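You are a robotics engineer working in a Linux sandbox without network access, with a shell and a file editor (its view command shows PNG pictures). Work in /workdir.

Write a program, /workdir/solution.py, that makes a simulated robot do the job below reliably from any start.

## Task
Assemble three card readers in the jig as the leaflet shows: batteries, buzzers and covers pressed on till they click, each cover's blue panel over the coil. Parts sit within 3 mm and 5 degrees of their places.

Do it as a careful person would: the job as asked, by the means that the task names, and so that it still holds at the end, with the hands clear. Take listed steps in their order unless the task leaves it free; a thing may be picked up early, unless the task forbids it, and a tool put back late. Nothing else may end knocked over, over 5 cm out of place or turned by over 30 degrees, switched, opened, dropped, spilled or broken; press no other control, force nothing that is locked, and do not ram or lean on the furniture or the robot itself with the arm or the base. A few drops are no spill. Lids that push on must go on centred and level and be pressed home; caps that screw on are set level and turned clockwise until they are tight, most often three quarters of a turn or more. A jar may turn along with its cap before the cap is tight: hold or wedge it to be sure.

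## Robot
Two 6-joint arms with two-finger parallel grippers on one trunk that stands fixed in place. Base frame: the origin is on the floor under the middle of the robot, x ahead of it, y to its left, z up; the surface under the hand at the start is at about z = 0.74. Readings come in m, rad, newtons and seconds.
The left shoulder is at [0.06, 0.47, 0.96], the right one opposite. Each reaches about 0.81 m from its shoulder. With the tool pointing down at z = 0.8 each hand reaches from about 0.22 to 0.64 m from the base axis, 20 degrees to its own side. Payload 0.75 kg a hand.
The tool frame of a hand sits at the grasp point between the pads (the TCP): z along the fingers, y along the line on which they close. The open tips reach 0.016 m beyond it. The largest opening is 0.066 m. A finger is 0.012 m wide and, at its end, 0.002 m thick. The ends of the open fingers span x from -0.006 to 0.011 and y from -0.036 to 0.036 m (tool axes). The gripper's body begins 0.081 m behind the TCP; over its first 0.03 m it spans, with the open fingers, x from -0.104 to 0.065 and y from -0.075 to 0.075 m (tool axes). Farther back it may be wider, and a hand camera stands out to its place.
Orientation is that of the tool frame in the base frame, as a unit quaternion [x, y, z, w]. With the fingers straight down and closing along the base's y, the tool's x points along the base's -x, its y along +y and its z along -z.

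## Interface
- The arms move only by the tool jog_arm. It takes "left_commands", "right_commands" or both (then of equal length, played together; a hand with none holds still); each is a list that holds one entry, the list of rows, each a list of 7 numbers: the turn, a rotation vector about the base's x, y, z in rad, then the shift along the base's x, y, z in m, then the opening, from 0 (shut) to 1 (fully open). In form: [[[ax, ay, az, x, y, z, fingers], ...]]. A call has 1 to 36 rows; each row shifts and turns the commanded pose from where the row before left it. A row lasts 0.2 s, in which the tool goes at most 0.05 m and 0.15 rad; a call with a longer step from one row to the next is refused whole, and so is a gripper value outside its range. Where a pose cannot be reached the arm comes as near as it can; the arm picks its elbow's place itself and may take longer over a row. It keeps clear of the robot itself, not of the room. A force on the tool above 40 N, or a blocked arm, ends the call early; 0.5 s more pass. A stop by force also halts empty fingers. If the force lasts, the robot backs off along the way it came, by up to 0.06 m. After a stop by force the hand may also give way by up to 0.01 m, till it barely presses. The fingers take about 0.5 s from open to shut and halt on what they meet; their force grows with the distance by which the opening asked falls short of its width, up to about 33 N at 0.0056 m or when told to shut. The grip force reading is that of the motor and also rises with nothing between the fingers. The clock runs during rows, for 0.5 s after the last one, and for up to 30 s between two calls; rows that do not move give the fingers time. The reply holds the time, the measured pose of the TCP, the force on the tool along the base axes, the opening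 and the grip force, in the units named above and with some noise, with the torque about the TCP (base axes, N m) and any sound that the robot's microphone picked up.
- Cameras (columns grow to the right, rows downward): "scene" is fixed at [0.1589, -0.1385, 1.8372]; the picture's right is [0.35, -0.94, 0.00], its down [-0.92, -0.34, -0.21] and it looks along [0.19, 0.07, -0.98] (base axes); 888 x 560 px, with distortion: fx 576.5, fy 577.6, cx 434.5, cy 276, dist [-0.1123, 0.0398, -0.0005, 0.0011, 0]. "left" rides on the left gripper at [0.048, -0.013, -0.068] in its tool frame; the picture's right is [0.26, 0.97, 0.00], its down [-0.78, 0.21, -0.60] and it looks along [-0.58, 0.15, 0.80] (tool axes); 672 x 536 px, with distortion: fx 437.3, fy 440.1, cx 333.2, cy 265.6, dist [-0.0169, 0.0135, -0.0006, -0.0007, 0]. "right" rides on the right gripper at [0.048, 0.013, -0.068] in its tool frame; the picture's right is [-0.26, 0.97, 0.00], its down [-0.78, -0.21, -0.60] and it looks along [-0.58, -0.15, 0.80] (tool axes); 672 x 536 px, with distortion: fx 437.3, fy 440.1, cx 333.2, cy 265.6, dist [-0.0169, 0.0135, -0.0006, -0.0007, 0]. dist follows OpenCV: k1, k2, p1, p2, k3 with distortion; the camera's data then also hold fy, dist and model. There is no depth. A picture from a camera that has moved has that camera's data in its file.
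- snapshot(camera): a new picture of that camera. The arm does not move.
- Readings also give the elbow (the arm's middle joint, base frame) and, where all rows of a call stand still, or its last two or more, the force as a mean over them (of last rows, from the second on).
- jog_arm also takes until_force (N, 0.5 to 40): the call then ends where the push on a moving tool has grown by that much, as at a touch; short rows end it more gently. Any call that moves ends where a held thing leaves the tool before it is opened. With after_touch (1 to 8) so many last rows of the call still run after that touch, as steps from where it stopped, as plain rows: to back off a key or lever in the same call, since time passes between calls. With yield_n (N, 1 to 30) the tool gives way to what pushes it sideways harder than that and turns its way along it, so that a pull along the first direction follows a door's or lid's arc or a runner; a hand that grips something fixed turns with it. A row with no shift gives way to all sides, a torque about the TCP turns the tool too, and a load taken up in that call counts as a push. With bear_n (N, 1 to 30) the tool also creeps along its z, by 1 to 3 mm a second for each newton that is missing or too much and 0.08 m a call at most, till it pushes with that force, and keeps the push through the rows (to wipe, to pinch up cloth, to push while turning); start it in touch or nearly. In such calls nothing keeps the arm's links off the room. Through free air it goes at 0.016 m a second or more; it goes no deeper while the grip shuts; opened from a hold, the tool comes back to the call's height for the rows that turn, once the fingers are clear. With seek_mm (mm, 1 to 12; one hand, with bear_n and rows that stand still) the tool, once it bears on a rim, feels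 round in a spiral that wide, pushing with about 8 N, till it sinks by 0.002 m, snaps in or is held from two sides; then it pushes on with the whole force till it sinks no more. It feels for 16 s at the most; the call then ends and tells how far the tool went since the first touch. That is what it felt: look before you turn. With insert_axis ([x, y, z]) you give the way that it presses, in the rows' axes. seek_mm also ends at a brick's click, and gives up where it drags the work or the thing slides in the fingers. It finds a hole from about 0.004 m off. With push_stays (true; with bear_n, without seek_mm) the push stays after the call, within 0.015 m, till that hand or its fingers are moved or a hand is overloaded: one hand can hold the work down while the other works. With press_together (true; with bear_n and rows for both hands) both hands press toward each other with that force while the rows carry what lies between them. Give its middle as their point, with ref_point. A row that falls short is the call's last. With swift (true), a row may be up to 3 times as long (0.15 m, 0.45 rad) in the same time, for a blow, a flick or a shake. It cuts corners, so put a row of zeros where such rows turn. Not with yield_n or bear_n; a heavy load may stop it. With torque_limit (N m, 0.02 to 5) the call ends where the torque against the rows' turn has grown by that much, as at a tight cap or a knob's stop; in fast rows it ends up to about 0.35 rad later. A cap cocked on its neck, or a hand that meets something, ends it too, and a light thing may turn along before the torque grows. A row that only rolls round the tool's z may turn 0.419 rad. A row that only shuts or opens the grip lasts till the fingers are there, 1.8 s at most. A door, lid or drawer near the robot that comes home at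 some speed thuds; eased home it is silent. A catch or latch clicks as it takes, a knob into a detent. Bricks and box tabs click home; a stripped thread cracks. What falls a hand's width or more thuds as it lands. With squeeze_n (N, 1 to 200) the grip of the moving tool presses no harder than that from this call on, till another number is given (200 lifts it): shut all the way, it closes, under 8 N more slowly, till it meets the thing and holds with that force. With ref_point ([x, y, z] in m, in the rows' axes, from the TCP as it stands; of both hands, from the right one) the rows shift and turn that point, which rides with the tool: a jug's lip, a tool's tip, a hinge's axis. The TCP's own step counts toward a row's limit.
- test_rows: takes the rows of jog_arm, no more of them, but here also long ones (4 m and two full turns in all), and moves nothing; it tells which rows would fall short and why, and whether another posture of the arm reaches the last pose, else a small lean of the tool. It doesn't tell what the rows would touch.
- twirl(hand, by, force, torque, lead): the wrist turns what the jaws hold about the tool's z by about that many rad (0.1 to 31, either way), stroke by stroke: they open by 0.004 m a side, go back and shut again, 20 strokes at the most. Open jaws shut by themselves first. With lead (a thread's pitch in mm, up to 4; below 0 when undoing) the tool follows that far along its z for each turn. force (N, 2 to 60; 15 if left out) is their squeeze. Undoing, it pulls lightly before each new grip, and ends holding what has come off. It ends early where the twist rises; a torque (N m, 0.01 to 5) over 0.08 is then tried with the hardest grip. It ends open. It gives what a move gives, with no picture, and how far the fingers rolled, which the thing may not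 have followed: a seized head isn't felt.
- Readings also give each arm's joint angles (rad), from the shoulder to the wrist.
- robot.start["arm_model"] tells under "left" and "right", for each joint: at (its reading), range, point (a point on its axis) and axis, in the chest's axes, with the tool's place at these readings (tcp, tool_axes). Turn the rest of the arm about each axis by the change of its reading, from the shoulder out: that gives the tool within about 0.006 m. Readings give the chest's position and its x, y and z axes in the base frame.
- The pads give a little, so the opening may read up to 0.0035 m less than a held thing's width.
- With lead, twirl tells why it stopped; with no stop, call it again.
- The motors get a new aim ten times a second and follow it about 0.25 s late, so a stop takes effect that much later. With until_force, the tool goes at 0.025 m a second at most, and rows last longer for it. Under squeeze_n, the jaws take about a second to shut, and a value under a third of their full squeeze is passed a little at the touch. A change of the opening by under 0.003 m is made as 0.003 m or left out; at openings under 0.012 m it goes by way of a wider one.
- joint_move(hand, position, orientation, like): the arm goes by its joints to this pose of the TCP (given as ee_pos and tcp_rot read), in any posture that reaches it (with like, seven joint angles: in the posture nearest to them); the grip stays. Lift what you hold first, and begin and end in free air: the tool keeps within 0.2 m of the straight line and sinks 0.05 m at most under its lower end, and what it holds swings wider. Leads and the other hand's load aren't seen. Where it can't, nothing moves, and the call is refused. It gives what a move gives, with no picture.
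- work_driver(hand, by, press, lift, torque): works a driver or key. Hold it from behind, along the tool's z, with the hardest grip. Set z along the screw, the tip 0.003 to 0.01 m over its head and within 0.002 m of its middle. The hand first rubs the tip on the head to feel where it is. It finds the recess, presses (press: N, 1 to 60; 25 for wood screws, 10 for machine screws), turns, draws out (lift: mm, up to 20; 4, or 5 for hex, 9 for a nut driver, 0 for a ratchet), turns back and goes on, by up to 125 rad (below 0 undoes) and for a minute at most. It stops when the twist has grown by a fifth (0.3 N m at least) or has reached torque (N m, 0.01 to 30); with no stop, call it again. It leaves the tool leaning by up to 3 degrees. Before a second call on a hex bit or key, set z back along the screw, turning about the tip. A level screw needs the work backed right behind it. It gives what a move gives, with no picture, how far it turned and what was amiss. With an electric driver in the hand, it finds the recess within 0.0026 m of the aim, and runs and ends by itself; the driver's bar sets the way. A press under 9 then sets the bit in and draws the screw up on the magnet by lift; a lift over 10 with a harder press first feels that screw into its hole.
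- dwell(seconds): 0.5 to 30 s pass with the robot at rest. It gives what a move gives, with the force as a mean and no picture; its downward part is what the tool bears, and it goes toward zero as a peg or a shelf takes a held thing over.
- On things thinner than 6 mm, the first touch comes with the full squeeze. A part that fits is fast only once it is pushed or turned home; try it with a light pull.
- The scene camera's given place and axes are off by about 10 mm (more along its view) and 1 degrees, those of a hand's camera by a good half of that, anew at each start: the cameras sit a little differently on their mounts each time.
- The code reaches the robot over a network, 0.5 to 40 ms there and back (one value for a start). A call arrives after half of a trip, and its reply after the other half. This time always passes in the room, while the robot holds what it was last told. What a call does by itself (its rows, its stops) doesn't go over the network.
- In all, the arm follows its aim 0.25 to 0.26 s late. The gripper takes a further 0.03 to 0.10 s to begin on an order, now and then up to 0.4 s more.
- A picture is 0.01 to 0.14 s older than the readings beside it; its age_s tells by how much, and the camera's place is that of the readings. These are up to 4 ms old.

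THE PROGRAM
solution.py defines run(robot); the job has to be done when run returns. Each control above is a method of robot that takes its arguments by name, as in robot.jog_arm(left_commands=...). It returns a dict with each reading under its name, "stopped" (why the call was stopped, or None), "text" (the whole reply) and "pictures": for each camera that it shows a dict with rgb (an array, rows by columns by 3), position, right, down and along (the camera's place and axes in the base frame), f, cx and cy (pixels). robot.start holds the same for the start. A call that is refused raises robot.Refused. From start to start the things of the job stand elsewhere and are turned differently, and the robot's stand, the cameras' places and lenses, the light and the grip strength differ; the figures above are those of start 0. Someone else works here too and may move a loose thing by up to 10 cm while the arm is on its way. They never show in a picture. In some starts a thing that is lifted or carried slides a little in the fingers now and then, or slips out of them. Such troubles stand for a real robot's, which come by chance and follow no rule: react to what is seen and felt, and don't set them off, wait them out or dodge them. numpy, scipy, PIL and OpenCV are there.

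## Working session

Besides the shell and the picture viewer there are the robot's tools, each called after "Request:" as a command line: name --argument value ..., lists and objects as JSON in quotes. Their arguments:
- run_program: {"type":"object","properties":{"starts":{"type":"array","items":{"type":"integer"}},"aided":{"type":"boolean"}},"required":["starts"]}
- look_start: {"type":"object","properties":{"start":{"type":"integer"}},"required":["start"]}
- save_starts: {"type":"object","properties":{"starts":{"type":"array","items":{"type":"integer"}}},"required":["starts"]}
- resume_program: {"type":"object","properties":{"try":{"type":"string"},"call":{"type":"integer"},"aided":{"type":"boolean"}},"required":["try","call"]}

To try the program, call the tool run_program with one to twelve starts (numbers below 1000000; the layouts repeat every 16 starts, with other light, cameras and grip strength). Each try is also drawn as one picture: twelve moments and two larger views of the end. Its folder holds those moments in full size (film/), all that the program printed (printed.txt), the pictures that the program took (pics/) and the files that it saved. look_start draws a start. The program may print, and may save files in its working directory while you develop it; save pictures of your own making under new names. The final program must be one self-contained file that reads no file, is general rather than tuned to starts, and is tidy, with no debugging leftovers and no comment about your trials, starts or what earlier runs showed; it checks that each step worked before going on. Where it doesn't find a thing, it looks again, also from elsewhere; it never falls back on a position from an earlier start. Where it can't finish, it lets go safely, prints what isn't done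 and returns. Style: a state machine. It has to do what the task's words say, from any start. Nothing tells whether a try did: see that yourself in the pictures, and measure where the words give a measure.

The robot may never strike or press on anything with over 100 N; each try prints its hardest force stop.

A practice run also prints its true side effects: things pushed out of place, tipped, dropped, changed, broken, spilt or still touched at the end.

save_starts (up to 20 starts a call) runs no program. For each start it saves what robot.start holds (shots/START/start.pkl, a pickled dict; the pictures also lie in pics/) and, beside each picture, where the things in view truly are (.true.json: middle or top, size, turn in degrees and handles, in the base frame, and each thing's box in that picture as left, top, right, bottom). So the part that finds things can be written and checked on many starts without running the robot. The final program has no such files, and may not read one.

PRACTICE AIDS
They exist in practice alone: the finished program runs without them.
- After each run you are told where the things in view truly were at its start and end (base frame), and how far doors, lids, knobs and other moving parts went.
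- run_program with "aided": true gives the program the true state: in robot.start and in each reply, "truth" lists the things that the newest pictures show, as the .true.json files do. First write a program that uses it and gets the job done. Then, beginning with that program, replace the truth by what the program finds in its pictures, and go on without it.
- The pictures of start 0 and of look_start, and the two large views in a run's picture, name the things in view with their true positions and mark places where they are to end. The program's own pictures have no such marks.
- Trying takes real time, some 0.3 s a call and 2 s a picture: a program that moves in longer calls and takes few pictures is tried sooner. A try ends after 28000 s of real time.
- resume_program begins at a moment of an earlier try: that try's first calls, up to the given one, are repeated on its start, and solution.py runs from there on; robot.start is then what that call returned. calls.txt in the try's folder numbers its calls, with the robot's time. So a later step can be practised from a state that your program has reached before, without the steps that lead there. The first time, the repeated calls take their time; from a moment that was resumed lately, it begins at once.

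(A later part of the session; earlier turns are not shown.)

```bash
cd /workdir && cat src/e_kin.py src/f_find.py src/g_fit.py
```

```text
# -------------------------------------------------------------- kinematics

UPPER_ARM = np.array([0.0596, 0.0, 0.3])
FOREARM, HAND_LENGTH = 0.3, 0.1997
UPPER_LENGTH, UPPER_BEND = norm(UPPER_ARM), np.arctan2(UPPER_ARM[0], UPPER_ARM[2])
JOINT_SLOTS = [0, 1, 3, 4, 5, 6]
JOINT_SIGNS = {'left': np.array([-1, 1, 1, -1, 1, -1]), 'right': np.ones(6)}
JOINT_LOW = np.array([-3.0, -1.75, 0.44, -2.9, 0.3, -2.98])
JOINT_HIGH = np.array([3.0, 1.195, 2.7, 2.9, 2.13, 2.98])
AIM_LOW = np.array([-3.04, -1.79, 0.28, -2.94, 0.15, -3.04])
AIM_HIGH = np.array([3.04, 1.218, 2.76, 2.96, 2.19, 3.04])


class Kinematics:
    """One arm: waist, shoulder, elbow and a spherical wrist."""

    def __init__(self, shoulder):
        self.shoulder = np.array(shoulder, float)

    def links(self, joints):
        """The tool's pose, and a point on and the direction of each joint's axis."""
        waist = rot_z(joints[0])
        upper, fore = waist @ rot_y(joints[1]), waist @ rot_y(joints[1] + joints[2])
        hand = fore @ rot_z(joints[3]) @ rot_y(joints[4])
        elbow = self.shoulder + upper @ UPPER_ARM
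        wrist = elbow + FOREARM * fore[:, 2]
        tool = frame(wrist + HAND_LENGTH * hand[:, 2], hand @ rot_z(joints[5]))
        points = np.array([self.shoulder, self.shoulder, elbow, wrist, wrist, wrist])
        return tool, points, np.array([UP, waist[:, 1], waist[:, 1], fore[:, 2], hand[:, 1], hand[:, 2]])

    def tool(self, joints):
        return self.links(joints)[0]

    def jacobian(self, joints, point=None):
        """Velocity of a point that rides with the tool, and the tool's spin, per joint; base axes."""
        tool, points, axes = self.links(joints)
        return np.vstack([np.cross(axes, (tool[:3, 3] if point is None else point) - points).T, axes.T])

    def solve(self, poses):
        """The joints for one pose of the tool or many, elbow up; out of reach, the elbow is straight."""
        reach = poses[..., :3, 3] - HAND_LENGTH * poses[..., :3, 2] - self.shoulder
        waist = np.arctan2(reach[..., 1], reach[..., 0])
        cosine = (norm(reach) ** 2 - UPPER_LENGTH ** 2 - FOREARM ** 2) / (2 * UPPER_LENGTH * FOREARM)
        bend = np.arccos(np.clip(cosine, -1, 1))
        lean = np.arctan2(norm(reach[..., :2]), reach[..., 2])
        lean = lean - np.arctan2(FOREARM * np.sin(bend), UPPER_LENGTH + FOREARM * np.cos(bend))
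        around, down = waist[..., None], (lean + bend)[..., None]
        outward = np.cos(around) * poses[..., 0, :3] + np.sin(around) * poses[..., 1, :3]
        y = np.cos(around) * poses[..., 1, :3] - np.sin(around) * poses[..., 0, :3]
        x = np.cos(down) * outward - np.sin(down) * poses[..., 2, :3]
        z = np.sin(down) * outward + np.cos(down) * poses[..., 2, :3]
        return np.stack([waist, lean - UPPER_BEND, bend + UPPER_BEND, np.arctan2(y[..., 2], x[..., 2]),
                         np.arccos(np.clip(z[..., 2], -1, 1)), np.arctan2(z[..., 1], -z[..., 0])], -1)


def hand_down(yaw=0.0, pitch=0.0, roll=0.0):
    """Fingers down and the camera toward -x; leaned so that they point toward +x by `pitch`, then rolled and turned."""
    return rot_z(yaw) @ rot_x(roll) @ rot_y(np.pi - pitch)


# Lightness, redness and blueness as log ratios to the bench's colour: means, then spreads.
COLOURS = {
    'table': ((-0.08, 0.0, 0.0), (0.25, 0.05, 0.06)),
    'grey': ((-0.12, -0.14, 0.19), (0.28, 0.04, 0.05)),
    'white': ((0.36, -0.12, 0.14), (0.14, 0.04, 0.05)),
    'navy': ((-0.5, -0.36, 0.6), (0.25, 0.08, 0.10)),
    'blue': ((-0.2, -0.5, 0.53), (0.25, 0.08, 0.09)),
    'sky': ((0.15, -0.52, 0.39), (0.22, 0.09, 0.07)),
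    'yellow': ((0.1, 0.02, -0.7), (0.35, 0.08, 0.3)),
    'green': ((0.1, -0.19, -0.14), (0.3, 0.06, 0.11)),
    'black': ((-1.0, -0.1, 0.17), (0.3, 0.07, 0.12)),
}
LOOKS_LIKE = {'grey': ['grey'], 'shade': ['grey'], 'white': ['white', 'grey'], 'gold': ['yellow', 'table'],
              'navy': ['navy', 'blue'], 'blue': ['blue', 'navy'], 'sky': ['sky'], 'yellow': ['yellow'],
              'green': ['green'], 'pale': ['green'], 'black': ['black']}
KEY_PAINT = {'jig': 'blue', 'chassis': 'grey', 'board': 'green', 'battery': 'sky', 'buzzer': 'black', 'cover': 'white'}
CELL = {'jig': 4 * MM, 'chassis': 2 * MM, 'board': 1.5 * MM, 'battery': MM, 'buzzer': MM, 'cover': 2 * MM}


def colour_features(rgb):
    logs = np.log(cv2.GaussianBlur(rgb.astype(np.float32), (0, 0), 1.1) + 6)
    return np.dstack([logs[..., 1], logs[..., 0] - logs[..., 1], logs[..., 2] - logs[..., 1]])


def bench_colour(features, known=None):
    light, red, blue = features[::3, ::3].reshape(-1, 3).T
    wood = (red - blue > 0.17) & (red - blue < 0.7) & (red > 0.03) & (blue < -0.03) & (light > 4.2)
    if wood.mean() < (0.002 if known is None else 0.12):
        return np.array([4.9, 0.14, -0.17]) if known is None else known
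    return np.array([np.percentile(light[wood], 60), np.median(red[wood]), np.median(blue[wood])])


def colour_chances(features, bench):
    """For each colour class a map of how likely each pixel belongs to it."""
    relative = features - bench.astype(np.float32)
    odds = {}
    for name, (mean, spread) in COLOURS.items():
        square = cv2.transform(((relative - np.float32(mean)) / np.float32(spread)) ** 2, np.ones((1, 3), np.float32))
        odds[name] = (1 + square / 8) ** -5.5 / np.float32(np.prod(spread))
    total = sum(odds.values()) + np.float32(0.3)
    return {name: value / total for name, value in odds.items()}


def fill_shape(image, shape, pose, to_pixels, values=None):
    """Paints the solids of a shape into an image, from the lowest up."""
    points = carry(pose, np.vstack(shape.corners))
    bounds = np.cumsum([0] + [len(c) for c in shape.corners])
    pixels = np.round(np.clip(to_pixels(points), -3000, 3000) * 8).astype(np.int32)
    for k in np.argsort(np.maximum.reduceat(points[:, 2], bounds[:-1]), kind='stable'):
        hull = cv2.convexHull(pixels[bounds[k]:bounds[k + 1]])
        cv2.fillConvexPoly(image, hull, 1 if values is None else int(values[k]), 8, 3)
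    return image


class Plan:
    """A picture's colour classes, laid out on a level plane."""

    def __init__(self, view, low, high, z, cell):
        self.view, self.low, self.z, self.cell = view, np.array(low), z, cell
        xs, ys = (np.arange(a, b, cell) for a, b in zip(low, high))
        points = carry(inv(view.pose), np.dstack([*np.meshgrid(xs, ys), np.full((len(ys), len(xs)), z)]))
        self.grid = view.pixels(points).astype(np.float32)
        self.shown = (self.lay(view.clear, 0) > 0.9) & (points[..., 2] > 0.02)
        self.maps = {}

    def lay(self, image, outside):
        return cv2.remap(image, self.grid, None, cv2.INTER_LINEAR, borderValue=outside)

    def chance(self, classes):
        """+1 where the picture shows one of these classes, -1 where it shows another, 0 where it is hidden."""
        key = tuple(classes)
        if key not in self.maps:
            chance = sum(self.view.chances[name] * weight for name, weight in zip(classes, (1, 0.7)))
            self.maps[key] = (2 * self.lay(chance, 0) - 1) * self.shown
        return self.maps[key]

    def stencil(self, shape, pose, grounds):
        """The parts of a shape's picture on this plane, centred on its origin: (classes, mask) pairs."""
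        eye, edge = self.view.pose[:3, 3], max(2, round(0.005 / self.cell))

        def to_cells(points):
            flat = eye + (points - eye) * ((self.z - eye[2]) / np.minimum(points[:, 2:] - eye[2], -0.01))
            return (flat[:, :2] - pose[:2, 3]) / self.cell

        half = int(min(np.abs(to_cells(carry(pose, np.vstack(shape.corners)))).max(), 70)) + edge + 2
        image = np.zeros((2 * half + 1,) * 2, np.uint8)
        fill_shape(image, shape, pose, lambda points: to_cells(points) + half, shape.paints + 1)
        body = (image > 0).astype(np.uint8)
        ring = cv2.dilate(body, np.ones((2 * edge + 1,) * 2, np.uint8)) > body
        groups = {}
        for name, classes in LOOKS_LIKE.items():
            groups[tuple(classes)] = groups.get(tuple(classes), False) | (image == PAINT_INDEX[name] + 1)
        return [(classes, mask) for classes, mask in groups.items() if mask.any()] + [(grounds, ring)], half

    def scores(self, shape, pose, grounds, box):
        """How well the shape, turned as in `pose`, fits with its origin on each cell of a box of the plane."""
        parts, half = self.stencil(shape, pose, grounds)
        total, weights = 0, 0
        for classes, mask in parts:
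            padded = np.pad(self.chance(classes), half)[box[1]:box[3] + 2 * half, box[0]:box[2] + 2 * half]
            weight = mask.sum() ** 0.6
            total = total + weight / mask.sum() * cv2.matchTemplate(padded, mask.astype(np.float32), cv2.TM_CCORR)
            weights += weight
        return total / weights


def candidates(view, kind, low, high, rest, yaws, grounds=('table',), least=0.25):
    """Poses in an area, best first, at which the picture's colours fit a part that lies as `rest` says."""
    shape, cell = SHAPES[kind], CELL[kind]
    top = carry(rest, np.vstack(shape.corners))[:, 2]
    size = np.sort(shape.high - shape.low)
    plan = Plan(view, np.array(low) - size[2] / 2, np.array(high) + size[2] / 2, (top.min() + 2 * top.max()) / 3, cell)
    width = int(0.7 * size[1] / cell) | 1
    dense = cv2.blur(np.maximum(plan.chance(LOOKS_LIKE[KEY_PAINT[kind]]), 0), (width, width))
    count, _, boxes, centres = cv2.connectedComponentsWithStats((dense > 0.25).astype(np.uint8))
    found = []
    for (x, y, w, h, _), centre in zip(boxes[1:], centres[1:]):
        box = [max(x - width, 0), max(y - width, 0), min(x + w + width, dense.shape[1]),
               min(y + h + width, dense.shape[0])]
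        turned = [frame(np.r_[plan.low + centre * cell, 0], rot_z(yaw)) @ rest for yaw in yaws]
        scores = np.array([plan.scores(shape, pose, grounds, box) for pose in turned])
        for _ in range(3):
            k, row, column = np.unravel_index(scores.argmax(), scores.shape)
            if scores[k, row, column] < least:
                break
            place = plan.low + (np.array([column, row]) + box[:2]) * cell
            if np.all((place > low) & (place < high)):
                found.append((scores[k, row, column], frame(np.r_[place, rest[2, 3]], turned[k][:3, :3])))
            scores[:, max(row - width, 0):row + width + 1, max(column - width, 0):column + width + 1] = -1
    return sorted(found, key=lambda item: -item[0])


EDGE_NOISE = 1.2
SHAPE_ERROR = spread_of(0.15, 0.15)
RANDOM = np.random.default_rng(0)


class Fit:
    """A shape's pose in the camera's frame, fitted to a picture's edges under a prior about `expected`."""

    def __init__(self, view, shape, others, start, expected, prior, reaches, open_air=False):
        pose, outline, stiffness = start, None, np.linalg.inv(prior)
        for number, reach in enumerate(reaches):
            if number % 2 == 0:
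                outline = Outline(view, [(shape, pose)] + others, 0)
            found, normals, weight = outline.match(view, pose, reach)
            counted = outline.open_air if open_air else np.ones(len(weight), bool)
            for _ in range(4):
                miss, rates = edge_terms(view, pose, outline.points, found, normals)
                trust = counted * weight / (1 + (miss / (0.3 * reach)) ** 2) ** 1.5 / EDGE_NOISE ** 2
                self.information, away = rates.T @ (rates * trust[:, None]), six_of(inv(expected) @ pose)
                self.pull = self.information @ away - rates.T @ (trust * miss)
                pose = pose @ step(np.linalg.solve(self.information + stiffness, self.pull) - away)
        self.pose, self.count = pose, counted.sum()
        self.surprise = away @ stiffness @ away
        self.quality = (counted & (np.abs(miss) < 1.2) & (weight > 0.1)).sum() / max(self.count, 1)
        self.merit = self.quality * min(1, self.count / 25) - 0.003 * self.surprise


def likely_starts(view, outline, pose, prior, rates, spread):
    """Searches the prior by sampling for poses at which the outline meets many edges."""
    reach = int(min(3.5 * spread + 4, 110))
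    response = outline.responses(view, pose, reach)[2]
    response = np.minimum(response / np.clip(0.22 * norm(outline.change), 4, 25)[:, None], 1).astype(np.float32)
    root, rows = np.linalg.cholesky(prior), np.arange(len(rates))
    samples, moves = 1.3 * RANDOM.normal(size=(2500, 6)), rates @ root
    for scale in (0.4, 0.2, 0.1, 0.05):
        width = max(1, min(round(0.6 * scale * spread), 8))
        soft = cv2.blur(cv2.dilate(response, np.ones((1, 2 * width + 1), np.uint8)), (2 * width + 1, 1))
        columns = np.clip(np.round(samples @ moves.T).astype(int) + reach + 1, 0, 2 * reach + 2)
        scores = soft[rows, columns].mean(1) - 0.003 * (samples ** 2).sum(1)
        elite = samples[np.argsort(-scores)[:40]]
        samples = np.vstack([elite, np.repeat(elite, 25, 0) + scale * RANDOM.normal(size=(1000, 6))])
    distinct = []
    for sample in elite:
        if all(np.abs(moves @ (sample - other)).mean() > 3 for other in distinct):
            distinct.append(sample)
    return [pose @ step(root @ sample) for sample in distinct[:2]]


def fit_shape(view, shape, others, expected, prior):
    """The best fit of a shape near its expected pose, or None if too little of it shows."""
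    outline = Outline(view, [(shape, expected)] + others, 0, pitch=9 if shape.radius > 0.03 else 5)
    if len(outline.points) < 8:
        return None
    pixels, normals, _ = outline.responses(view, expected, 0)
    rates = edge_terms(view, expected, outline.points, pixels, normals)[1]
    spread = np.sqrt(np.percentile(((rates @ prior) * rates).sum(1), 80))
    fits = [Fit(view, shape, others, expected, expected, prior, (np.clip(round(2 * spread), 4, 9), 4, 3))]
    if spread > 2 or fits[0].quality < 0.55:
        reaches = (10, 6, 4, 3, 3) if spread > 8 else (5, 4, 3)
        fits += [Fit(view, shape, others, start, expected, prior, reaches)
                 for start in likely_starts(view, outline, expected, prior, rates, max(spread, 2))]
    return max(fits, key=lambda fit: fit.merit)


def colour_check(view, shape, others, pose):
    """The share of a shape that should show in a picture, and how well the colours there agree with it."""
    corners = carry(pose, np.vstack(shape.corners))
    flat = np.clip(corners[:, :2] / np.maximum(corners[:, 2:], 0.02), -1.3, 1.3)
    grid = np.meshgrid(*np.linspace(flat.min(0), flat.max(0), 24).T)
    rays = np.c_[grid[0].ravel(), grid[1].ravel(), np.ones(24 * 24)]
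    depth, paint = first_hits([(shape, pose)], rays)[:2]
    pixels = view.pixels(rays)
    shown = (depth < first_hits(others, rays)[0]) & view.inside(pixels, 2)
    if shown.sum() < 4:
        return 0.0, 0.0
    columns, rows = np.round(pixels[shown]).astype(int).T
    agreement = np.zeros(len(rows))
    for name, classes in LOOKS_LIKE.items():
        agreement += (paint[shown] == PAINT_INDEX[name]) * sum(view.chances[c][rows, columns] for c in classes)
    return shown.sum() / np.isfinite(depth).sum(), agreement.mean()


def fit_fingers(view, shape, given):
    """The tool's pose in the camera's frame, from the dark outline of the open fingers."""
    light = cv2.GaussianBlur(view.rgb.max(2).astype(np.float32), (0, 0), 1.5)
    dark = np.clip((0.5 * np.percentile(light, 70) - light) / 15, -1, 1)[:400:4, ::4]

    def cover(pose):
        mask = fill_shape(np.zeros(dark.shape, np.uint8), shape, pose, lambda points: view.pixels(points) / 4)
        return dark[mask > 0].sum()

    pose = given
    for stride, counts in ((5 * MM, (3, 3, 6)), (2 * MM, (2, 2, 3))):
        shifts = np.stack(np.meshgrid(*(np.arange(-n, n + 1) for n in counts)), -1).reshape(-1, 3) * stride
        pose = max((shifted(pose, shift) for shift in shifts), key=cover)
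    pose = Fit(view, shape, [], pose, pose, np.diag(spread_of(8, 0.05) ** 2), (20, 12, 8, 6), open_air=True).pose
    return Fit(view, shape, [], pose, given, np.diag(spread_of(10, 0.5) ** 2), (6, 4, 3, 3), open_air=True)


# ------------------------------------------------------------------ belief

def variance(spread):
    """A covariance from six standard deviations, or the covariance that is given."""
    return np.diag(spread ** 2) if spread.ndim == 1 else spread


class Belief:
    """A Kalman filter over the joints' offsets, the cameras' mounts and the poses of all things."""

    def __init__(self):
        self.members, self.covariance = [], np.zeros((0, 0))

    def slot(self, member):
        return 6 * self.members.index(member) + np.arange(6)

    def reset(self, member, spread):
        if member not in self.members:
            self.members.append(member)
            self.covariance = np.pad(self.covariance, (0, 6))
        slot = self.slot(member)
        self.covariance[slot] = self.covariance[:, slot] = 0
        self.loosen(member, spread)

    def loosen(self, member, spread):
        slot = self.slot(member)
        self.covariance[np.ix_(slot, slot)] += variance(spread)

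    def forget(self, member):
        slot = self.slot(member)
        self.covariance = np.delete(np.delete(self.covariance, slot, 0), slot, 1)
        self.members.remove(member)

    def matrix(self, rates):
        matrix = np.zeros((6, len(self.covariance)))
        for member, block in rates:
            matrix[:, self.slot(member)] += block
        return matrix

    def doubt(self, rates):
        matrix = self.matrix(rates)
        return matrix @ self.covariance @ matrix.T

    def fuse(self, rates, information, pull, floor=SHAPE_ERROR):
        """Takes in a measurement of a pose that depends on the members by `rates`."""
        soften = np.linalg.inv(np.eye(6) + information * floor ** 2)
        information, pull, matrix = soften @ information, soften @ pull, self.matrix(rates)
        link = self.covariance @ matrix.T
        gain = link @ np.linalg.inv(np.eye(6) + information @ matrix @ link)
        self.covariance -= gain @ information @ link.T
        self.covariance = (self.covariance + self.covariance.T) / 2
        for member, change in zip(self.members, (gain @ pull).reshape(-1, 6)):
            member.value = member.value + change if member.value.ndim == 1 else member.value @ step(change)


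class Body:
    """A frame whose pose in its parent's frame the belief keeps up to date."""

    def __init__(self, belief, pose, spread, parent=None):
        self.belief = belief
        self.put(pose, spread, parent)

    def put(self, pose, spread, parent=None):
        self.parent, self.value = parent, pose if parent is None else inv(parent.pose) @ pose
        self.belief.reset(self, spread)

    @property
    def pose(self):
        return self.value if self.parent is None else self.parent.pose @ self.value

    def links(self, pose):
        """How a frame that rides with this one steps, for a step of each member that carries it."""
        own = [(self, adjoint(inv(pose) @ self.pose))]
        return own if self.parent is None else own + self.parent.links(pose)


class Thing(Body):
    """The jig or a part. Its parent is the arm that holds it or the thing that it sits in, if any."""

    def __init__(self, belief, kind, pose, spread):
        super().__init__(belief, pose, spread)
        self.kind, self.shape, self.failures = kind, SHAPES[kind], 0

    @property
    def middle(self):
        return carry(self.pose, self.shape.middle)

    @property
    def doubt(self):
        slot = self.belief.slot(self)[:2]
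        return np.sqrt(self.belief.covariance[slot, slot].max())

    @property
    def loose(self):
        return self.parent is None and self.kind not in ('jig', 'leaflet')
```

```bash
cd /workdir && cat src/h_arm.py src/i_world.py
```

```text
# -------------------------------------------------------------------- arms

WIDEST = 0.066
TIP = np.array([3.5, 0, 16]) * MM

# A sinking arm draws in more finely than it reaches out, so it comes down at this slant from beyond its goal.
SLANT = 0.1

# Per joint: N m/rad; then in rad the reading less the aim in a forward turn, the play that friction leaves from there
# to a backward turn, without load and what the arm's weight adds, and how far the readings may be off.
STIFFNESS = np.array([43.0, 265.0, 227.0, 10.0, 37.0, 10.0])
LAG = np.array([-2.5, 5.5, 0, -2.5, -4.5, -2]) * 1e-3
PLAY = np.array([4.5, 1.5, 15, 4.5, 6.5, 3.5]) * 1e-3
PLAY_BY_WEIGHT = np.array([0, 36, 0, 0, 0, 0]) * 1e-3
OFFSET_SPREAD = np.array([25, 10, 12, 60, 25, 25]) * 1e-3
OFFSET_DRIFT = np.array([0.4, 0.4, 0.6, 0.8, 0.8, 0.8]) * 1e-3

# The joints whose torque shows how much of their play is open: the torque in a forward turn, and rad per N m.
FELT = [1, 2, 4]
FORWARD_TORQUE = np.array([-0.3, -0.8, -0.2])
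TORQUE_BY_WEIGHT = np.array([-1.2, 0, 0])
GIVE = np.array([7.5, 8.8, 17]) * 1e-3

NUDGES = np.stack(np.meshgrid(*[np.arange(-14, 15) * 0.5 * MM] * 3), -1).reshape(-1, 3)
NUDGES = NUDGES[NUDGES[:, 2] < -0.7 * MM]


def weight_share(joints):
    """How much of its greatest torque the arm's weight puts on the shoulder."""
    return max(0.2, 0.62 * np.sin(joints[1] + UPPER_BEND) + 0.38 * np.sin(joints[1] + joints[2]))


def play_at(joints):
    return PLAY + PLAY_BY_WEIGHT * weight_share(joints)


def aim_for(joints, change):
    """The aim that brings the joints to rest here, against weight and friction, when they come by this change."""
    return joints - LAG - play_at(joints) * np.clip(0.5 - change / 0.0016, 0, 1)


class Trouble(Exception):
    """A step did not work out."""


class Arm:
    """One arm with its camera. Its value in the belief is what the true joint angles differ from the readings."""

    def __init__(self, robot, name, belief):
        self.robot, self.name, self.belief = robot, name, belief
        self.side = 1 if name == 'left' else -1
        start = robot.start
        self.kinematics = Kinematics(np.add(start['arm_model'][name]['point'][1], start['chest position']))
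        self.value = np.zeros(6)
        belief.reset(self, OFFSET_SPREAD)
        self.mount = Body(belief, frame(self.kinematics.shoulder), spread_of(3, 0.2))
        self.read(start)
        self.camera = Body(belief, View(start['pictures'][name]).given, spread_of((5, 5, 10), 0.5), self)
        self.aim, self.sent, self.slack, self.grip, self.still = self.joints, self.joints, PLAY / 2, 1.0, 2
        self.held, self.hold_picture, self.clicked = None, None, False
        self.bench_colour, self.calibrated, self.parked, self.in_step = None, False, False, False

    def read(self, reply):
        """Takes the joints from a reply, sharpened by its finer reading of the tool's pose, and their torques."""
        self.width = reply[f'{self.name}_gripper_width']
        joints = np.array(reply[f'{self.name}_joint angles'])[JOINT_SLOTS] * JOINT_SIGNS[self.name]
        told = frame(reply[f'{self.name}_ee_pos'], Rotation.from_quat(reply[f'{self.name}_tcp_rot']).as_matrix())
        weights = np.repeat([6.0, 0.5], 3)
        rates = self.kinematics.jacobian(joints) * weights[:, None]
        error = pose_error(self.kinematics.tool(joints), told) * weights
        self.joints = joints + np.linalg.solve(rates.T @ rates + np.eye(6), rates.T @ error)
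        rates, force = self.kinematics.jacobian(joints), reply[f'{self.name}_force']
        self.load = norm(force)
        torque = reply[f'{self.name}_torque'] - np.linalg.lstsq(rates[3:, 3:].T, rates[:3, 3:].T @ force, 0.05)[0]
        self.torques = (rates.T @ np.r_[force, torque])[FELT] - FORWARD_TORQUE - TORQUE_BY_WEIGHT * weight_share(joints)

    @property
    def borne(self):
        """The force with which something holds the sinking tool up."""
        wrist = self.kinematics.links(self.joints)[1][3]
        return -self.torques[0] / norm((wrist - self.kinematics.shoulder)[:2])

    @property
    def outward(self):
        return rot_z(self.joints[0])[:, 0]

    @property
    def misplacement(self):
        return self.mount.value @ frame(-self.kinematics.shoulder)

    def tool(self, joints):
        return self.misplacement @ self.kinematics.tool(joints + self.value)

    def solve(self, poses):
        return self.kinematics.solve(inv(self.misplacement) @ poses) - self.value

    @property
    def pose(self):
        return self.tool(self.joints)

    def jacobian(self, point):
        return self.kinematics.jacobian(self.joints + self.value, point)

    def links(self, pose):
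        rates = self.jacobian(pose[:3, 3])
        return [(self, np.vstack([pose[:3, :3].T @ rates[:3], pose[:3, :3].T @ rates[3:]]))] + self.mount.links(pose)

    def reaches(self, poses, slack=0.0):
        joints = self.solve(poses)
        return ((joints > JOINT_LOW - slack) & (joints < JOINT_HIGH + slack)).all(-1)

    def error(self, goal, point):
        """The shift of a point that rides with the tool, and the turn, that are left to a pose of the tool."""
        return pose_error(self.pose @ frame(point), goal @ frame(point))

    def order(self, control, **arguments):
        """Calls the robot, and notes how far each aim must go forward before its joint follows."""
        before = self.joints
        try:
            reply = control(**arguments)
        except self.robot.Refused as refusal:
            self.in_step = False
            raise Trouble(f'the {self.name} arm refused a move: {refusal}')
        self.read(reply)
        self.clicked |= 'snap' in str(reply.get('heard'))
        moved, play = self.joints - before, play_at(self.joints)
        reckoned = np.clip(self.slack + moved - (self.aim - self.sent), 0, play)
        self.slack, self.sent = np.where(np.abs(moved) > 0.0008 + play / 10, play * (moved < 0), reckoned), self.aim
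        self.slack[FELT] += np.where(np.abs(moved[FELT]) > 0.006, 0.2, 0.6) * (GIVE * self.torques - self.slack[FELT])
        self.slack = np.clip(self.slack, 0, play)
        self.belief.loosen(self, OFFSET_DRIFT * min(1.0, norm(moved)) ** 0.5)
        if reply['stopped'] or 'out of reach' in reply['text']:
            self.in_step = False
            raise Trouble(f'the {self.name} arm was stopped: {reply["stopped"] or "out of reach"}')

    def jog(self, rows, rest=0):
        """Plays rows of turn and shift, then waits `rest` rows."""
        self.still, rows = rest + (0 if rows else self.still), rows + [np.zeros(6)] * rest
        for first in range(0, len(rows), 36):
            commands = [[[*map(float, row), self.grip] for row in rows[first:first + 36]]]
            self.order(self.robot.jog_arm, **{f'{self.name}_commands': commands})

    def sync(self):
        """Makes the robot's commanded pose known again, in free air."""
        self.aim, self.still = aim_for(np.clip(self.joints, JOINT_LOW, JOINT_HIGH), np.zeros(6)), 0
        pose = self.kinematics.tool(self.aim)
        self.order(self.robot.joint_move, hand=self.name, position=pose[:3, 3].tolist(),
                   orientation=Rotation.from_matrix(pose[:3, :3]).as_quat().tolist(),
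                   like=np.insert(self.aim * JOINT_SIGNS[self.name], 2, 0).tolist())
        self.in_step = True

    def send(self, aims, rest=0, stride=0.04):
        """Moves the aim through these joint angles."""
        rows = []
        for aim in aims:
            aim = np.clip(aim, AIM_LOW, AIM_HIGH)
            whole = pose_error(self.kinematics.tool(self.aim), self.kinematics.tool(aim))
            count = int(max(norm(whole[:3]) / stride, norm(whole[3:]) / 0.13, np.abs(aim - self.aim).max() / 0.12)) + 1
            while True:
                poses = [self.kinematics.tool(joints) for joints in np.linspace(self.aim, aim, count + 1)]
                steps = np.array([np.roll(pose_error(a, b), 3) for a, b in zip(poses, poses[1:])])
                if norm(steps[:, :3]).max() < 0.145 and norm(steps[:, 3:]).max() < 0.047:
                    break
                count += 1 + count // 8
            rows, self.aim = rows + list(steps), aim
        self.jog(rows, rest)

    def follow(self, path, rest=1, stride=0.04):
        """Goes through a list of joint angles."""
        changes = np.diff([self.joints, *path], axis=0)
        self.send([aim_for(joints, change) for joints, change in zip(path, changes)], rest, stride)

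    def line(self, *goals, rest=1):
        """Goes straight through poses close by, to within some millimetres."""
        poses = [self.pose]
        for goal in goals:
            start = poses[-1]
            error = pose_error(start, goal)
            shares = np.linspace(0, 1, int(norm(error[:3]) / 0.012) + 2)[1:]
            poses += [frame(start[:3, 3] + k * error[:3], spin(k * error[3:]) @ start[:3, :3]) for k in shares]
        self.follow(list(self.solve(np.array(poses[1:]))), rest, stride=0.02)

    def slide(self, shift):
        """Shifts the aim without a turn, which the robot follows more finely than any other move."""
        self.aim = self.kinematics.solve(shifted(self.kinematics.tool(self.aim), shift))
        self.jog([np.r_[0, 0, 0, shift]])

    def nudge(self, error, point, room):
        """Makes the one small downward slide that undoes most of an error, given the joints that friction holds.

        The tool may sink by `room`. Shoulder and elbow are kept ready to go on, for taking up play turns the hand."""
        changes = NUDGES @ np.linalg.inv(self.kinematics.jacobian(self.aim))[:, :3].T
        turns = np.clip(0, changes - self.slack, changes - self.slack + play_at(self.joints))
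        moves, slack = turns @ self.jacobian(carry(self.pose, point)).T, self.slack - changes + turns
        misses = (error * [1, 1, 1, 0.5, 0.5, 0.5] - moves) * [1, 1, 0.45, 0.02, 0.02, 0.05]
        costs = np.c_[misses, np.maximum(-moves[:, 2] - room, 0), slack[:, 1:3] * [0.06, 0.035], 0.04 * changes]
        barred = ((self.aim + changes < AIM_LOW) | (self.aim + changes > AIM_HIGH)).any(1)
        if barred.all():
            raise Trouble(f'the {self.name} arm cannot sink any further')
        self.slide(NUDGES[np.argmin(norm(costs) + barred)])

    def lower(self, goal, point, stride, meet=0.0):
        """Sinks in small steps to a pose, or till the tool rests on something. Returns the height left.

        It steers a point that rides with the tool to the pose's plumb line, which it is to meet that high over it."""
        stalls, error = 0, self.error(goal, point)
        for _ in range(30):
            height, outward = -error[2], error[:3] @ self.outward
            if height < 0.8 * MM:
                break
            drop = np.clip(height / 2, np.clip(height, 1.2 * MM, 2 * MM), stride)
            wanted = np.clip(outward + SLANT * max(height - drop - meet, 0), -0.45 * drop, 0.3 * drop)
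            error[:3] += (wanted - outward) * self.outward
            error *= not stalls
            error[2] = -drop
            self.nudge(error, point, min(height, 1.5 * stride) + 0.4 * MM)
            error = self.error(goal, point)
            stalls = stalls + 1 if height + error[2] < 0.3 * drop and self.borne > 1.5 else 0
            if stalls >= 2 or self.borne > 5:
                self.slide(np.clip(self.borne - 1, 1.2, 6) * MM * UP)
                break
        return -error[2]

    def line_up(self, goal, point, tolerance, lead=4 * MM):
        """Comes down to `lead` over a pose in free air, on course to bring a point of the tool this close to it.

        It starts anew from above when it is off course, or when the elbow has too much play open to steer."""
        way = UP + SLANT * self.outward
        for attempt in range(5):
            error, allowed = self.error(goal, point), tolerance * (1 + attempt / 5)
            height = -error[2]
            astray = abs(error[:3] @ self.outward + SLANT * height) > allowed + 0.14 * max(height, 0)
            astray |= attempt == 0 and self.slack[2] > 0.009
            if astray or norm(error[3:] * [0.025, 0.025, 0.055]) > allowed or not MM < height < lead + 18 * MM:
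                start = shifted(goal, (lead + 4 * MM) * way)
                self.line(shifted(start, 11 * MM * way), start)
            elif height < lead + MM and norm(error[:2]) < allowed + 1.5 * MM:
                break
            if self.lower(shifted(goal, min(lead, -self.error(goal, point)[2] - MM) * way), point, 5 * MM) > 1.5 * MM:
                break

    def lean(self, joints, point, force):
        """Pushes with a point of the tool, which rests on something at these joint angles.

        The shoulder works against its friction; the other joints are left where theirs holds them best."""
        torque = self.kinematics.jacobian(joints + self.value, carry(self.pose, point))[:3].T @ force
        self.send([aim_for(joints, np.eye(6)[1] * torque * 0.002) + torque / STIFFNESS], rest=1, stride=0.006)

    def push_home(self, point, forces):
        """Pushes down harder and harder till a snap is heard, and then eases off.

        A small part tips under a push that drifts, so each drift is met with a force the other way."""
        joints, start, aside = self.joints, carry(self.pose, point), np.zeros(3)
        for force in forces:
            self.lean(joints, point, aside - force * UP)
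            drift = carry(self.pose, point) - start
            if self.clicked or self.load > 33 or norm(drift) > 5 * MM:
                break
            aside[:2] = np.clip(aside[:2] - 0.6 * drift[:2] / MM, -3, 3)
        self.lean(joints, point, np.zeros(3))

    def open(self, width):
        grip = float(np.clip(width / WIDEST, 0, 1))
        if grip != self.grip:
            self.grip = grip
            self.jog([], rest=1)
        for _ in range(2):
            if grip > 0 and abs(self.width - grip * WIDEST) > 2.5 * MM:
                self.jog([], rest=2)


# ------------------------------------------------------------------- world

READERS = 3
ORDER = ('chassis', 'board', 'battery', 'buzzer', 'cover')
AREA_LOW, AREA_HIGH = np.array([0.17, -0.76]), np.array([0.78, 0.76])
MAP_CELL = 5 * MM
FOAM_HEIGHT = 11 * MM
LEAFLET_FOUND = 20 * MM
SYMMETRY = {'jig': 1, 'chassis': 1, 'board': 1, 'battery': 2, 'buzzer': 24, 'cover': 1}
SEARCH_YAWS = {'jig': np.arange(-110, -69, 4) * DEG, 'battery': np.arange(0, 180, 12) * DEG, 'buzzer': [0.0]}
LYING = spread_of((40, 40, 0.3), (0.2, 0.2, 30))
NUDGED = spread_of((5, 5, 0.1), (0.1, 0.1, 6))
STEADY = spread_of(0.5, 0.5)
GRIPPED = spread_of((1, 0.4, 1), (1, 2, 1))
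SLIPPED = spread_of((3, 0.4, 3), (1, 5, 1))


def between_fingers(hold, spread):
    """The covariance, in a held part's own frame, of a spread given at the fingertips in the tool's axes."""
    rates = adjoint(inv(hold) @ frame(TIP))
    return rates @ variance(spread) @ rates.T


class World:
    """What the robot knows: its arms, the things that it has seen, and where the bench is bare."""

    def __init__(self, robot):
        self.robot, self.belief = robot, Belief()
        self.arms = [Arm(robot, name, self.belief) for name in ('left', 'right')]
        self.things, self.jig, self.leaflet = [], None, None
        self.cells = np.dstack(np.meshgrid(*(np.arange(a, b, MAP_CELL) for a, b in zip(AREA_LOW, AREA_HIGH))))
        self.bare = np.zeros(self.cells.shape[:2], bool)
        self.unseen = np.ones(self.cells.shape[:2]) * (np.abs(self.cells[..., 0] - 0.47) < 0.27)

    def bench(self):
        """The corners of the area in which the parts lie."""
        middle = self.jig.pose[1, 3] if self.jig else 0
        return np.maximum(AREA_LOW, [0, middle - 0.57]), np.minimum(AREA_HIGH, [1, middle + 0.57])

    def within(self, low, high):
        return ((self.cells > low) & (self.cells < high)).all(-1)

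    def clarity(self, eye, stride=1):
        """How likely a part on each cell of the map is to be found from here."""
        distances = np.hypot(norm(self.cells[::stride, ::stride] - eye[:2]), eye[2] - TABLE_Z)
        return np.clip((0.56 - distances) / 0.2, 0, 0.9)

    def loose(self, kind):
        return [thing for thing in self.things if thing.kind == kind and thing.loose]

    def missing(self):
        return [kind for kind in ORDER if sum(thing.kind == kind for thing in self.things) < READERS]

    def behind_jig(self, shift=0.0):
        """The pose of the leaflet if it stands so far to the right of the jig's middle."""
        return levelled(self.jig.pose) @ frame([shift, 0.165, TABLE_Z - self.jig.pose[2, 3]])

    def add_jig(self, jig):
        self.jig = jig
        self.leaflet = Thing(self.belief, 'leaflet', self.behind_jig(), spread_of((35, 14, 0.5), (0.7, 0.2, 3)))
        self.things.append(self.leaflet)

    def leaflet_shifts(self):
        """How far to the right the leaflet may stand, given where the bench has shown bare."""
        x, y, _ = carry(inv(self.behind_jig()), np.insert(self.cells[self.bare], 2, TABLE_Z, axis=1)).T
        shifts = np.arange(-0.14, 0.141, 0.004)
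        covered = (np.abs(x[np.abs(y + 0.025) < 0.015] - shifts[:, None]) < SHAPES['leaflet'].high[0]).sum(1)
        return shifts[covered < covered.min() + 12]

    def wonder(self, place, radius):
        """Makes the bench round a place worth a look."""
        self.unseen[norm(self.cells - place[:2]) < radius] = 0.06 / radius ** 2

    def forget(self, thing):
        """Drops a thing that is not where it was."""
        self.wonder(thing.middle, 0.12)
        self.bare[norm(self.cells - thing.middle[:2]) < 0.12] = False
        self.things.remove(thing)
        self.belief.forget(thing)

    def overlaps(self, kind, pose):
        """Whether a part at this pose would take up much of the room of a thing that is known."""
        shape = SHAPES[kind]
        for thing in self.things:
            if isinstance(thing.parent, Arm) or thing is self.leaflet:
                continue
            between = inv(thing.pose) @ pose
            for a, b, way in ((shape, thing.shape, between), (thing.shape, shape, inv(between))):
                points = carry(way, a.middle + (a.high - a.low) * np.c_[rect(-0.3, 0.3, -0.3, 0.3), np.zeros(4)])
                inside = (points > b.low - [0, 0, 0.02]) & (points < b.high + [0, 0, 0.005])
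                if inside.all(1).any():
                    return True
        return False

    def look(self, arm):
        if arm.still < 2:
            arm.jog([], rest=2 - arm.still)
        return Sight(self, arm, self.robot.snapshot(camera=arm.name)['pictures'][arm.name])


class Sight:
    """One picture of a hand's camera, and what it adds to the belief."""

    def __init__(self, world, arm, picture):
        self.world, self.belief, self.arm, self.view = world, world.belief, arm, View(picture)
        features = colour_features(self.view.rgb)
        arm.bench_colour = bench_colour(features, arm.bench_colour)
        self.view.chances = colour_chances(features, arm.bench_colour)
        self.fingers = fingers_shape(arm.width + (1.5 * MM if arm.held else 0))
        if not arm.calibrated and arm.width > 0.06:
            fit = fit_fingers(self.view, self.fingers, inv(arm.camera.value))
            if fit.quality > 0.6:
                self.belief.fuse([(arm.camera, -adjoint(arm.camera.value))], fit.information, fit.pull,
                                 spread_of(0.25, 0.25))
                arm.calibrated = True
        self.view.pose = arm.camera.pose
        self.seen = set()

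    def in_camera(self, pose):
        return inv(self.arm.camera.pose) @ pose

    def shows(self, thing):
        x, y, z = carry(inv(self.arm.camera.pose), thing.middle)
        reach = 1.3 * thing.shape.radius
        return z + reach > 0.02 and abs(x) < 0.8 * z + reach and abs(y) < 0.63 * z + reach

    def scene(self, thing):
        """The fingers and the things that may hide this one or lie behind it."""
        eye = self.arm.camera.pose[:3, 3]

        def cone(other):
            distance = norm(other.middle - eye)
            return (other.middle - eye) / distance, np.arcsin(min(other.shape.radius / distance, 1))

        way, angle = cone(thing)
        scene = [(self.fingers, inv(self.arm.camera.value))]
        for other in self.world.things:
            other_way, other_angle = cone(other)
            if other is not thing and np.arccos(min(way @ other_way, 1)) < angle + other_angle:
                scene.append((other.shape, self.in_camera(other.pose)))
        return scene

    def rates(self, thing):
        pose = thing.pose
        return thing.links(pose) + [(member, -block) for member, block in self.arm.camera.links(pose)]

    def fit(self, thing, spread=STEADY):
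        """Fits a thing's shape where it is believed to be, allowing for this much more than the belief's doubt."""
        prior = self.belief.doubt(self.rates(thing)) + variance(spread) + variance(STEADY)
        return fit_shape(self.view, thing.shape, self.scene(thing), self.in_camera(thing.pose), prior)

    def accept(self, thing, fit):
        floor = SHAPE_ERROR * (15 if thing.kind == 'leaflet' else 1)
        self.belief.fuse(self.rates(thing), fit.information, fit.pull, floor)
        self.view.pose = self.arm.camera.pose
        self.seen.add(thing)

    def colours(self, thing, pose=None):
        return colour_check(self.view, thing.shape, self.scene(thing),
                            self.in_camera(thing.pose) if pose is None else pose)

    def measure(self, thing, spread=None, margin=0.03):
        """Sharpens the belief with a thing that shows where it should or, within `spread`, where it has got to."""
        fit = self.fit(thing)
        if spread is not None and fit and (fit.quality < 0.72 or fit.surprise > 9):
            wider = self.fit(thing, spread)
            if wider.merit > max(fit.merit + margin, 0.55):
                self.belief.loosen(thing, spread)
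                fit = wider
        if fit is None or fit.merit < 0.5 or self.colours(thing, fit.pose)[1] < 0.3:
            return False
        self.accept(thing, fit)
        return True

    def check_hold(self):
        """Measures the held part anew, unless it looks as it did when it was last measured. False if that fails."""
        arm, part = self.arm, self.arm.held
        light = np.log(cv2.GaussianBlur(self.view.rgb.sum(2, dtype=np.float32), (0, 0), 1.5) + 20)
        slopes, slipped = np.dstack(np.gradient(light)), between_fingers(part.value, SLIPPED)
        if arm.hold_picture:
            mask, before = arm.hold_picture
            if unit(before.ravel()) @ unit(slopes[mask].ravel()) > 0.6:
                return True
            self.belief.loosen(part, slipped)
        if not self.measure(part, slipped * (6 if arm.hold_picture else 1), margin=0.1):
            return self.colours(part)[1] > (0.8 if arm.hold_picture else 0.5)
        mask = fill_shape(np.zeros(light.shape, np.uint8), part.shape, self.in_camera(part.pose), self.view.pixels)
        mask = cv2.erode(mask, np.ones((9, 9), np.uint8)) * self.unhidden([]) > 0
        arm.hold_picture = mask, slopes[mask]
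        return True

    def review(self, centre=None, radius=1.0):
        """Measures the things around a place, and forgets the loose ones that are plainly not there."""
        eye = self.arm.camera.pose[:3, 3]
        for thing in sorted(self.world.things, key=lambda t: (t.loose, -t.shape.radius / norm(t.middle - eye))):
            far = centre is not None and norm((thing.middle - centre)[:2]) > radius + min(thing.shape.radius, 0.06)
            if far or thing in self.seen or isinstance(thing.parent, Arm) or not self.shows(thing):
                continue
            if thing is self.world.leaflet and thing.doubt > LEAFLET_FOUND:
                continue
            if thing.loose:
                self.belief.loosen(thing, 0.04 * NUDGED)
            enough = self.colours(thing)[0] > (0.2 if thing.kind in ORDER else 0.03)
            if enough and not self.measure(thing, NUDGED if thing.loose else None):
                share, agreement = self.colours(thing)
                if thing.loose and share > 0.6 and (agreement < 0.3 or norm(thing.middle - eye) < 0.2):
                    self.world.forget(thing)
        return self

    def unhidden(self, things):
        """A mask of the picture without the fingers and these things."""
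        mask = fill_shape(np.zeros(self.view.rgb.shape[:2], np.uint8), self.fingers, inv(self.arm.camera.value),
                          self.view.pixels)
        for thing in things:
            if self.shows(thing):
                fill_shape(mask, thing.shape, self.in_camera(thing.pose), self.view.pixels)
        return 1 - cv2.dilate(mask, np.ones((7, 7), np.uint8)).astype(np.float32)

    def discover(self, centre=None, radius=0.42):
        """Finds things that are not known yet around a place, and notes where the bench is bare."""
        world = self.world
        centre = self.view.pose[:3, 3] if centre is None else centre
        self.view.clear = self.unhidden([self.arm.held] if self.arm.held else [])
        for kind in ('jig', 'cover', 'chassis', 'board', 'battery', 'buzzer'):
            if kind == 'jig' and world.jig:
                continue
            low, high = np.clip([centre[:2] - radius, centre[:2] + radius], *world.bench())
            rest = frame([0, 0, TABLE_Z + FOAM_HEIGHT * (kind == 'board')])
            yaws = SEARCH_YAWS.get(kind, np.arange(0, 360, 10) * DEG)
            grounds = ('black', 'table') if kind == 'board' else ('table',)
            for _, pose in candidates(self.view, kind, low, high, rest, yaws, grounds, 0.15 if kind == 'jig' else 0.22):
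                if not world.overlaps(kind, pose) and not (kind == 'jig' and world.jig):
                    self.examine(kind, pose)
        plan = Plan(self.view, AREA_LOW, AREA_HIGH, TABLE_Z, MAP_CELL)
        clear = world.clarity(self.view.pose[:3, 3]) * world.within(*world.bench())
        world.bare |= (plan.chance(['table']) > 0) & (clear > 0.3)
        shown = cv2.erode(plan.shown.astype(np.uint8), np.ones((7, 7), np.uint8))
        world.unseen *= 1 - clear * shown * world.within(low, high)
        return self

    def examine(self, kind, pose):
        """Keeps a guess at a thing if the picture's edges bear it out."""
        distance = norm(pose[:3, 3] - self.view.pose[:3, 3])
        lying = LYING + spread_of((0, 0, {'board': 7, 'jig': 1.5}.get(kind, 0)), 0)
        near = np.minimum(lying, spread_of((2 + 10 * distance,) * 2 + (7,), 6) * (1 + (kind == 'jig')))
        trials = []
        for turn in (0, np.pi) if kind in ('chassis', 'board') else (0,):
            thing = Thing(self.belief, kind, pose @ frame(rotation=rot_z(turn)), lying)
            own = np.diag(near ** 2) + self.belief.doubt(self.rates(thing)[1:]) * np.outer(*[[0, 0, 1, 1, 1, 0]] * 2)
            fit = fit_shape(self.view, thing.shape, self.scene(thing), self.in_camera(thing.pose), own + np.diag(STEADY ** 2))
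            if fit and fit.merit > 0.6:
                share, agreement = self.colours(thing, fit.pose)
                if share > 0.4 and agreement > 0.45:
                    trials.append((fit.merit, thing.value, fit))
            self.belief.forget(thing)
        if trials:
            _, pose, fit = max(trials, key=lambda trial: trial[0])
            thing = Thing(self.belief, kind, pose, lying)
            self.accept(thing, fit)
            self.world.things.append(thing)
            if kind == 'jig':
                self.world.add_jig(thing)
```

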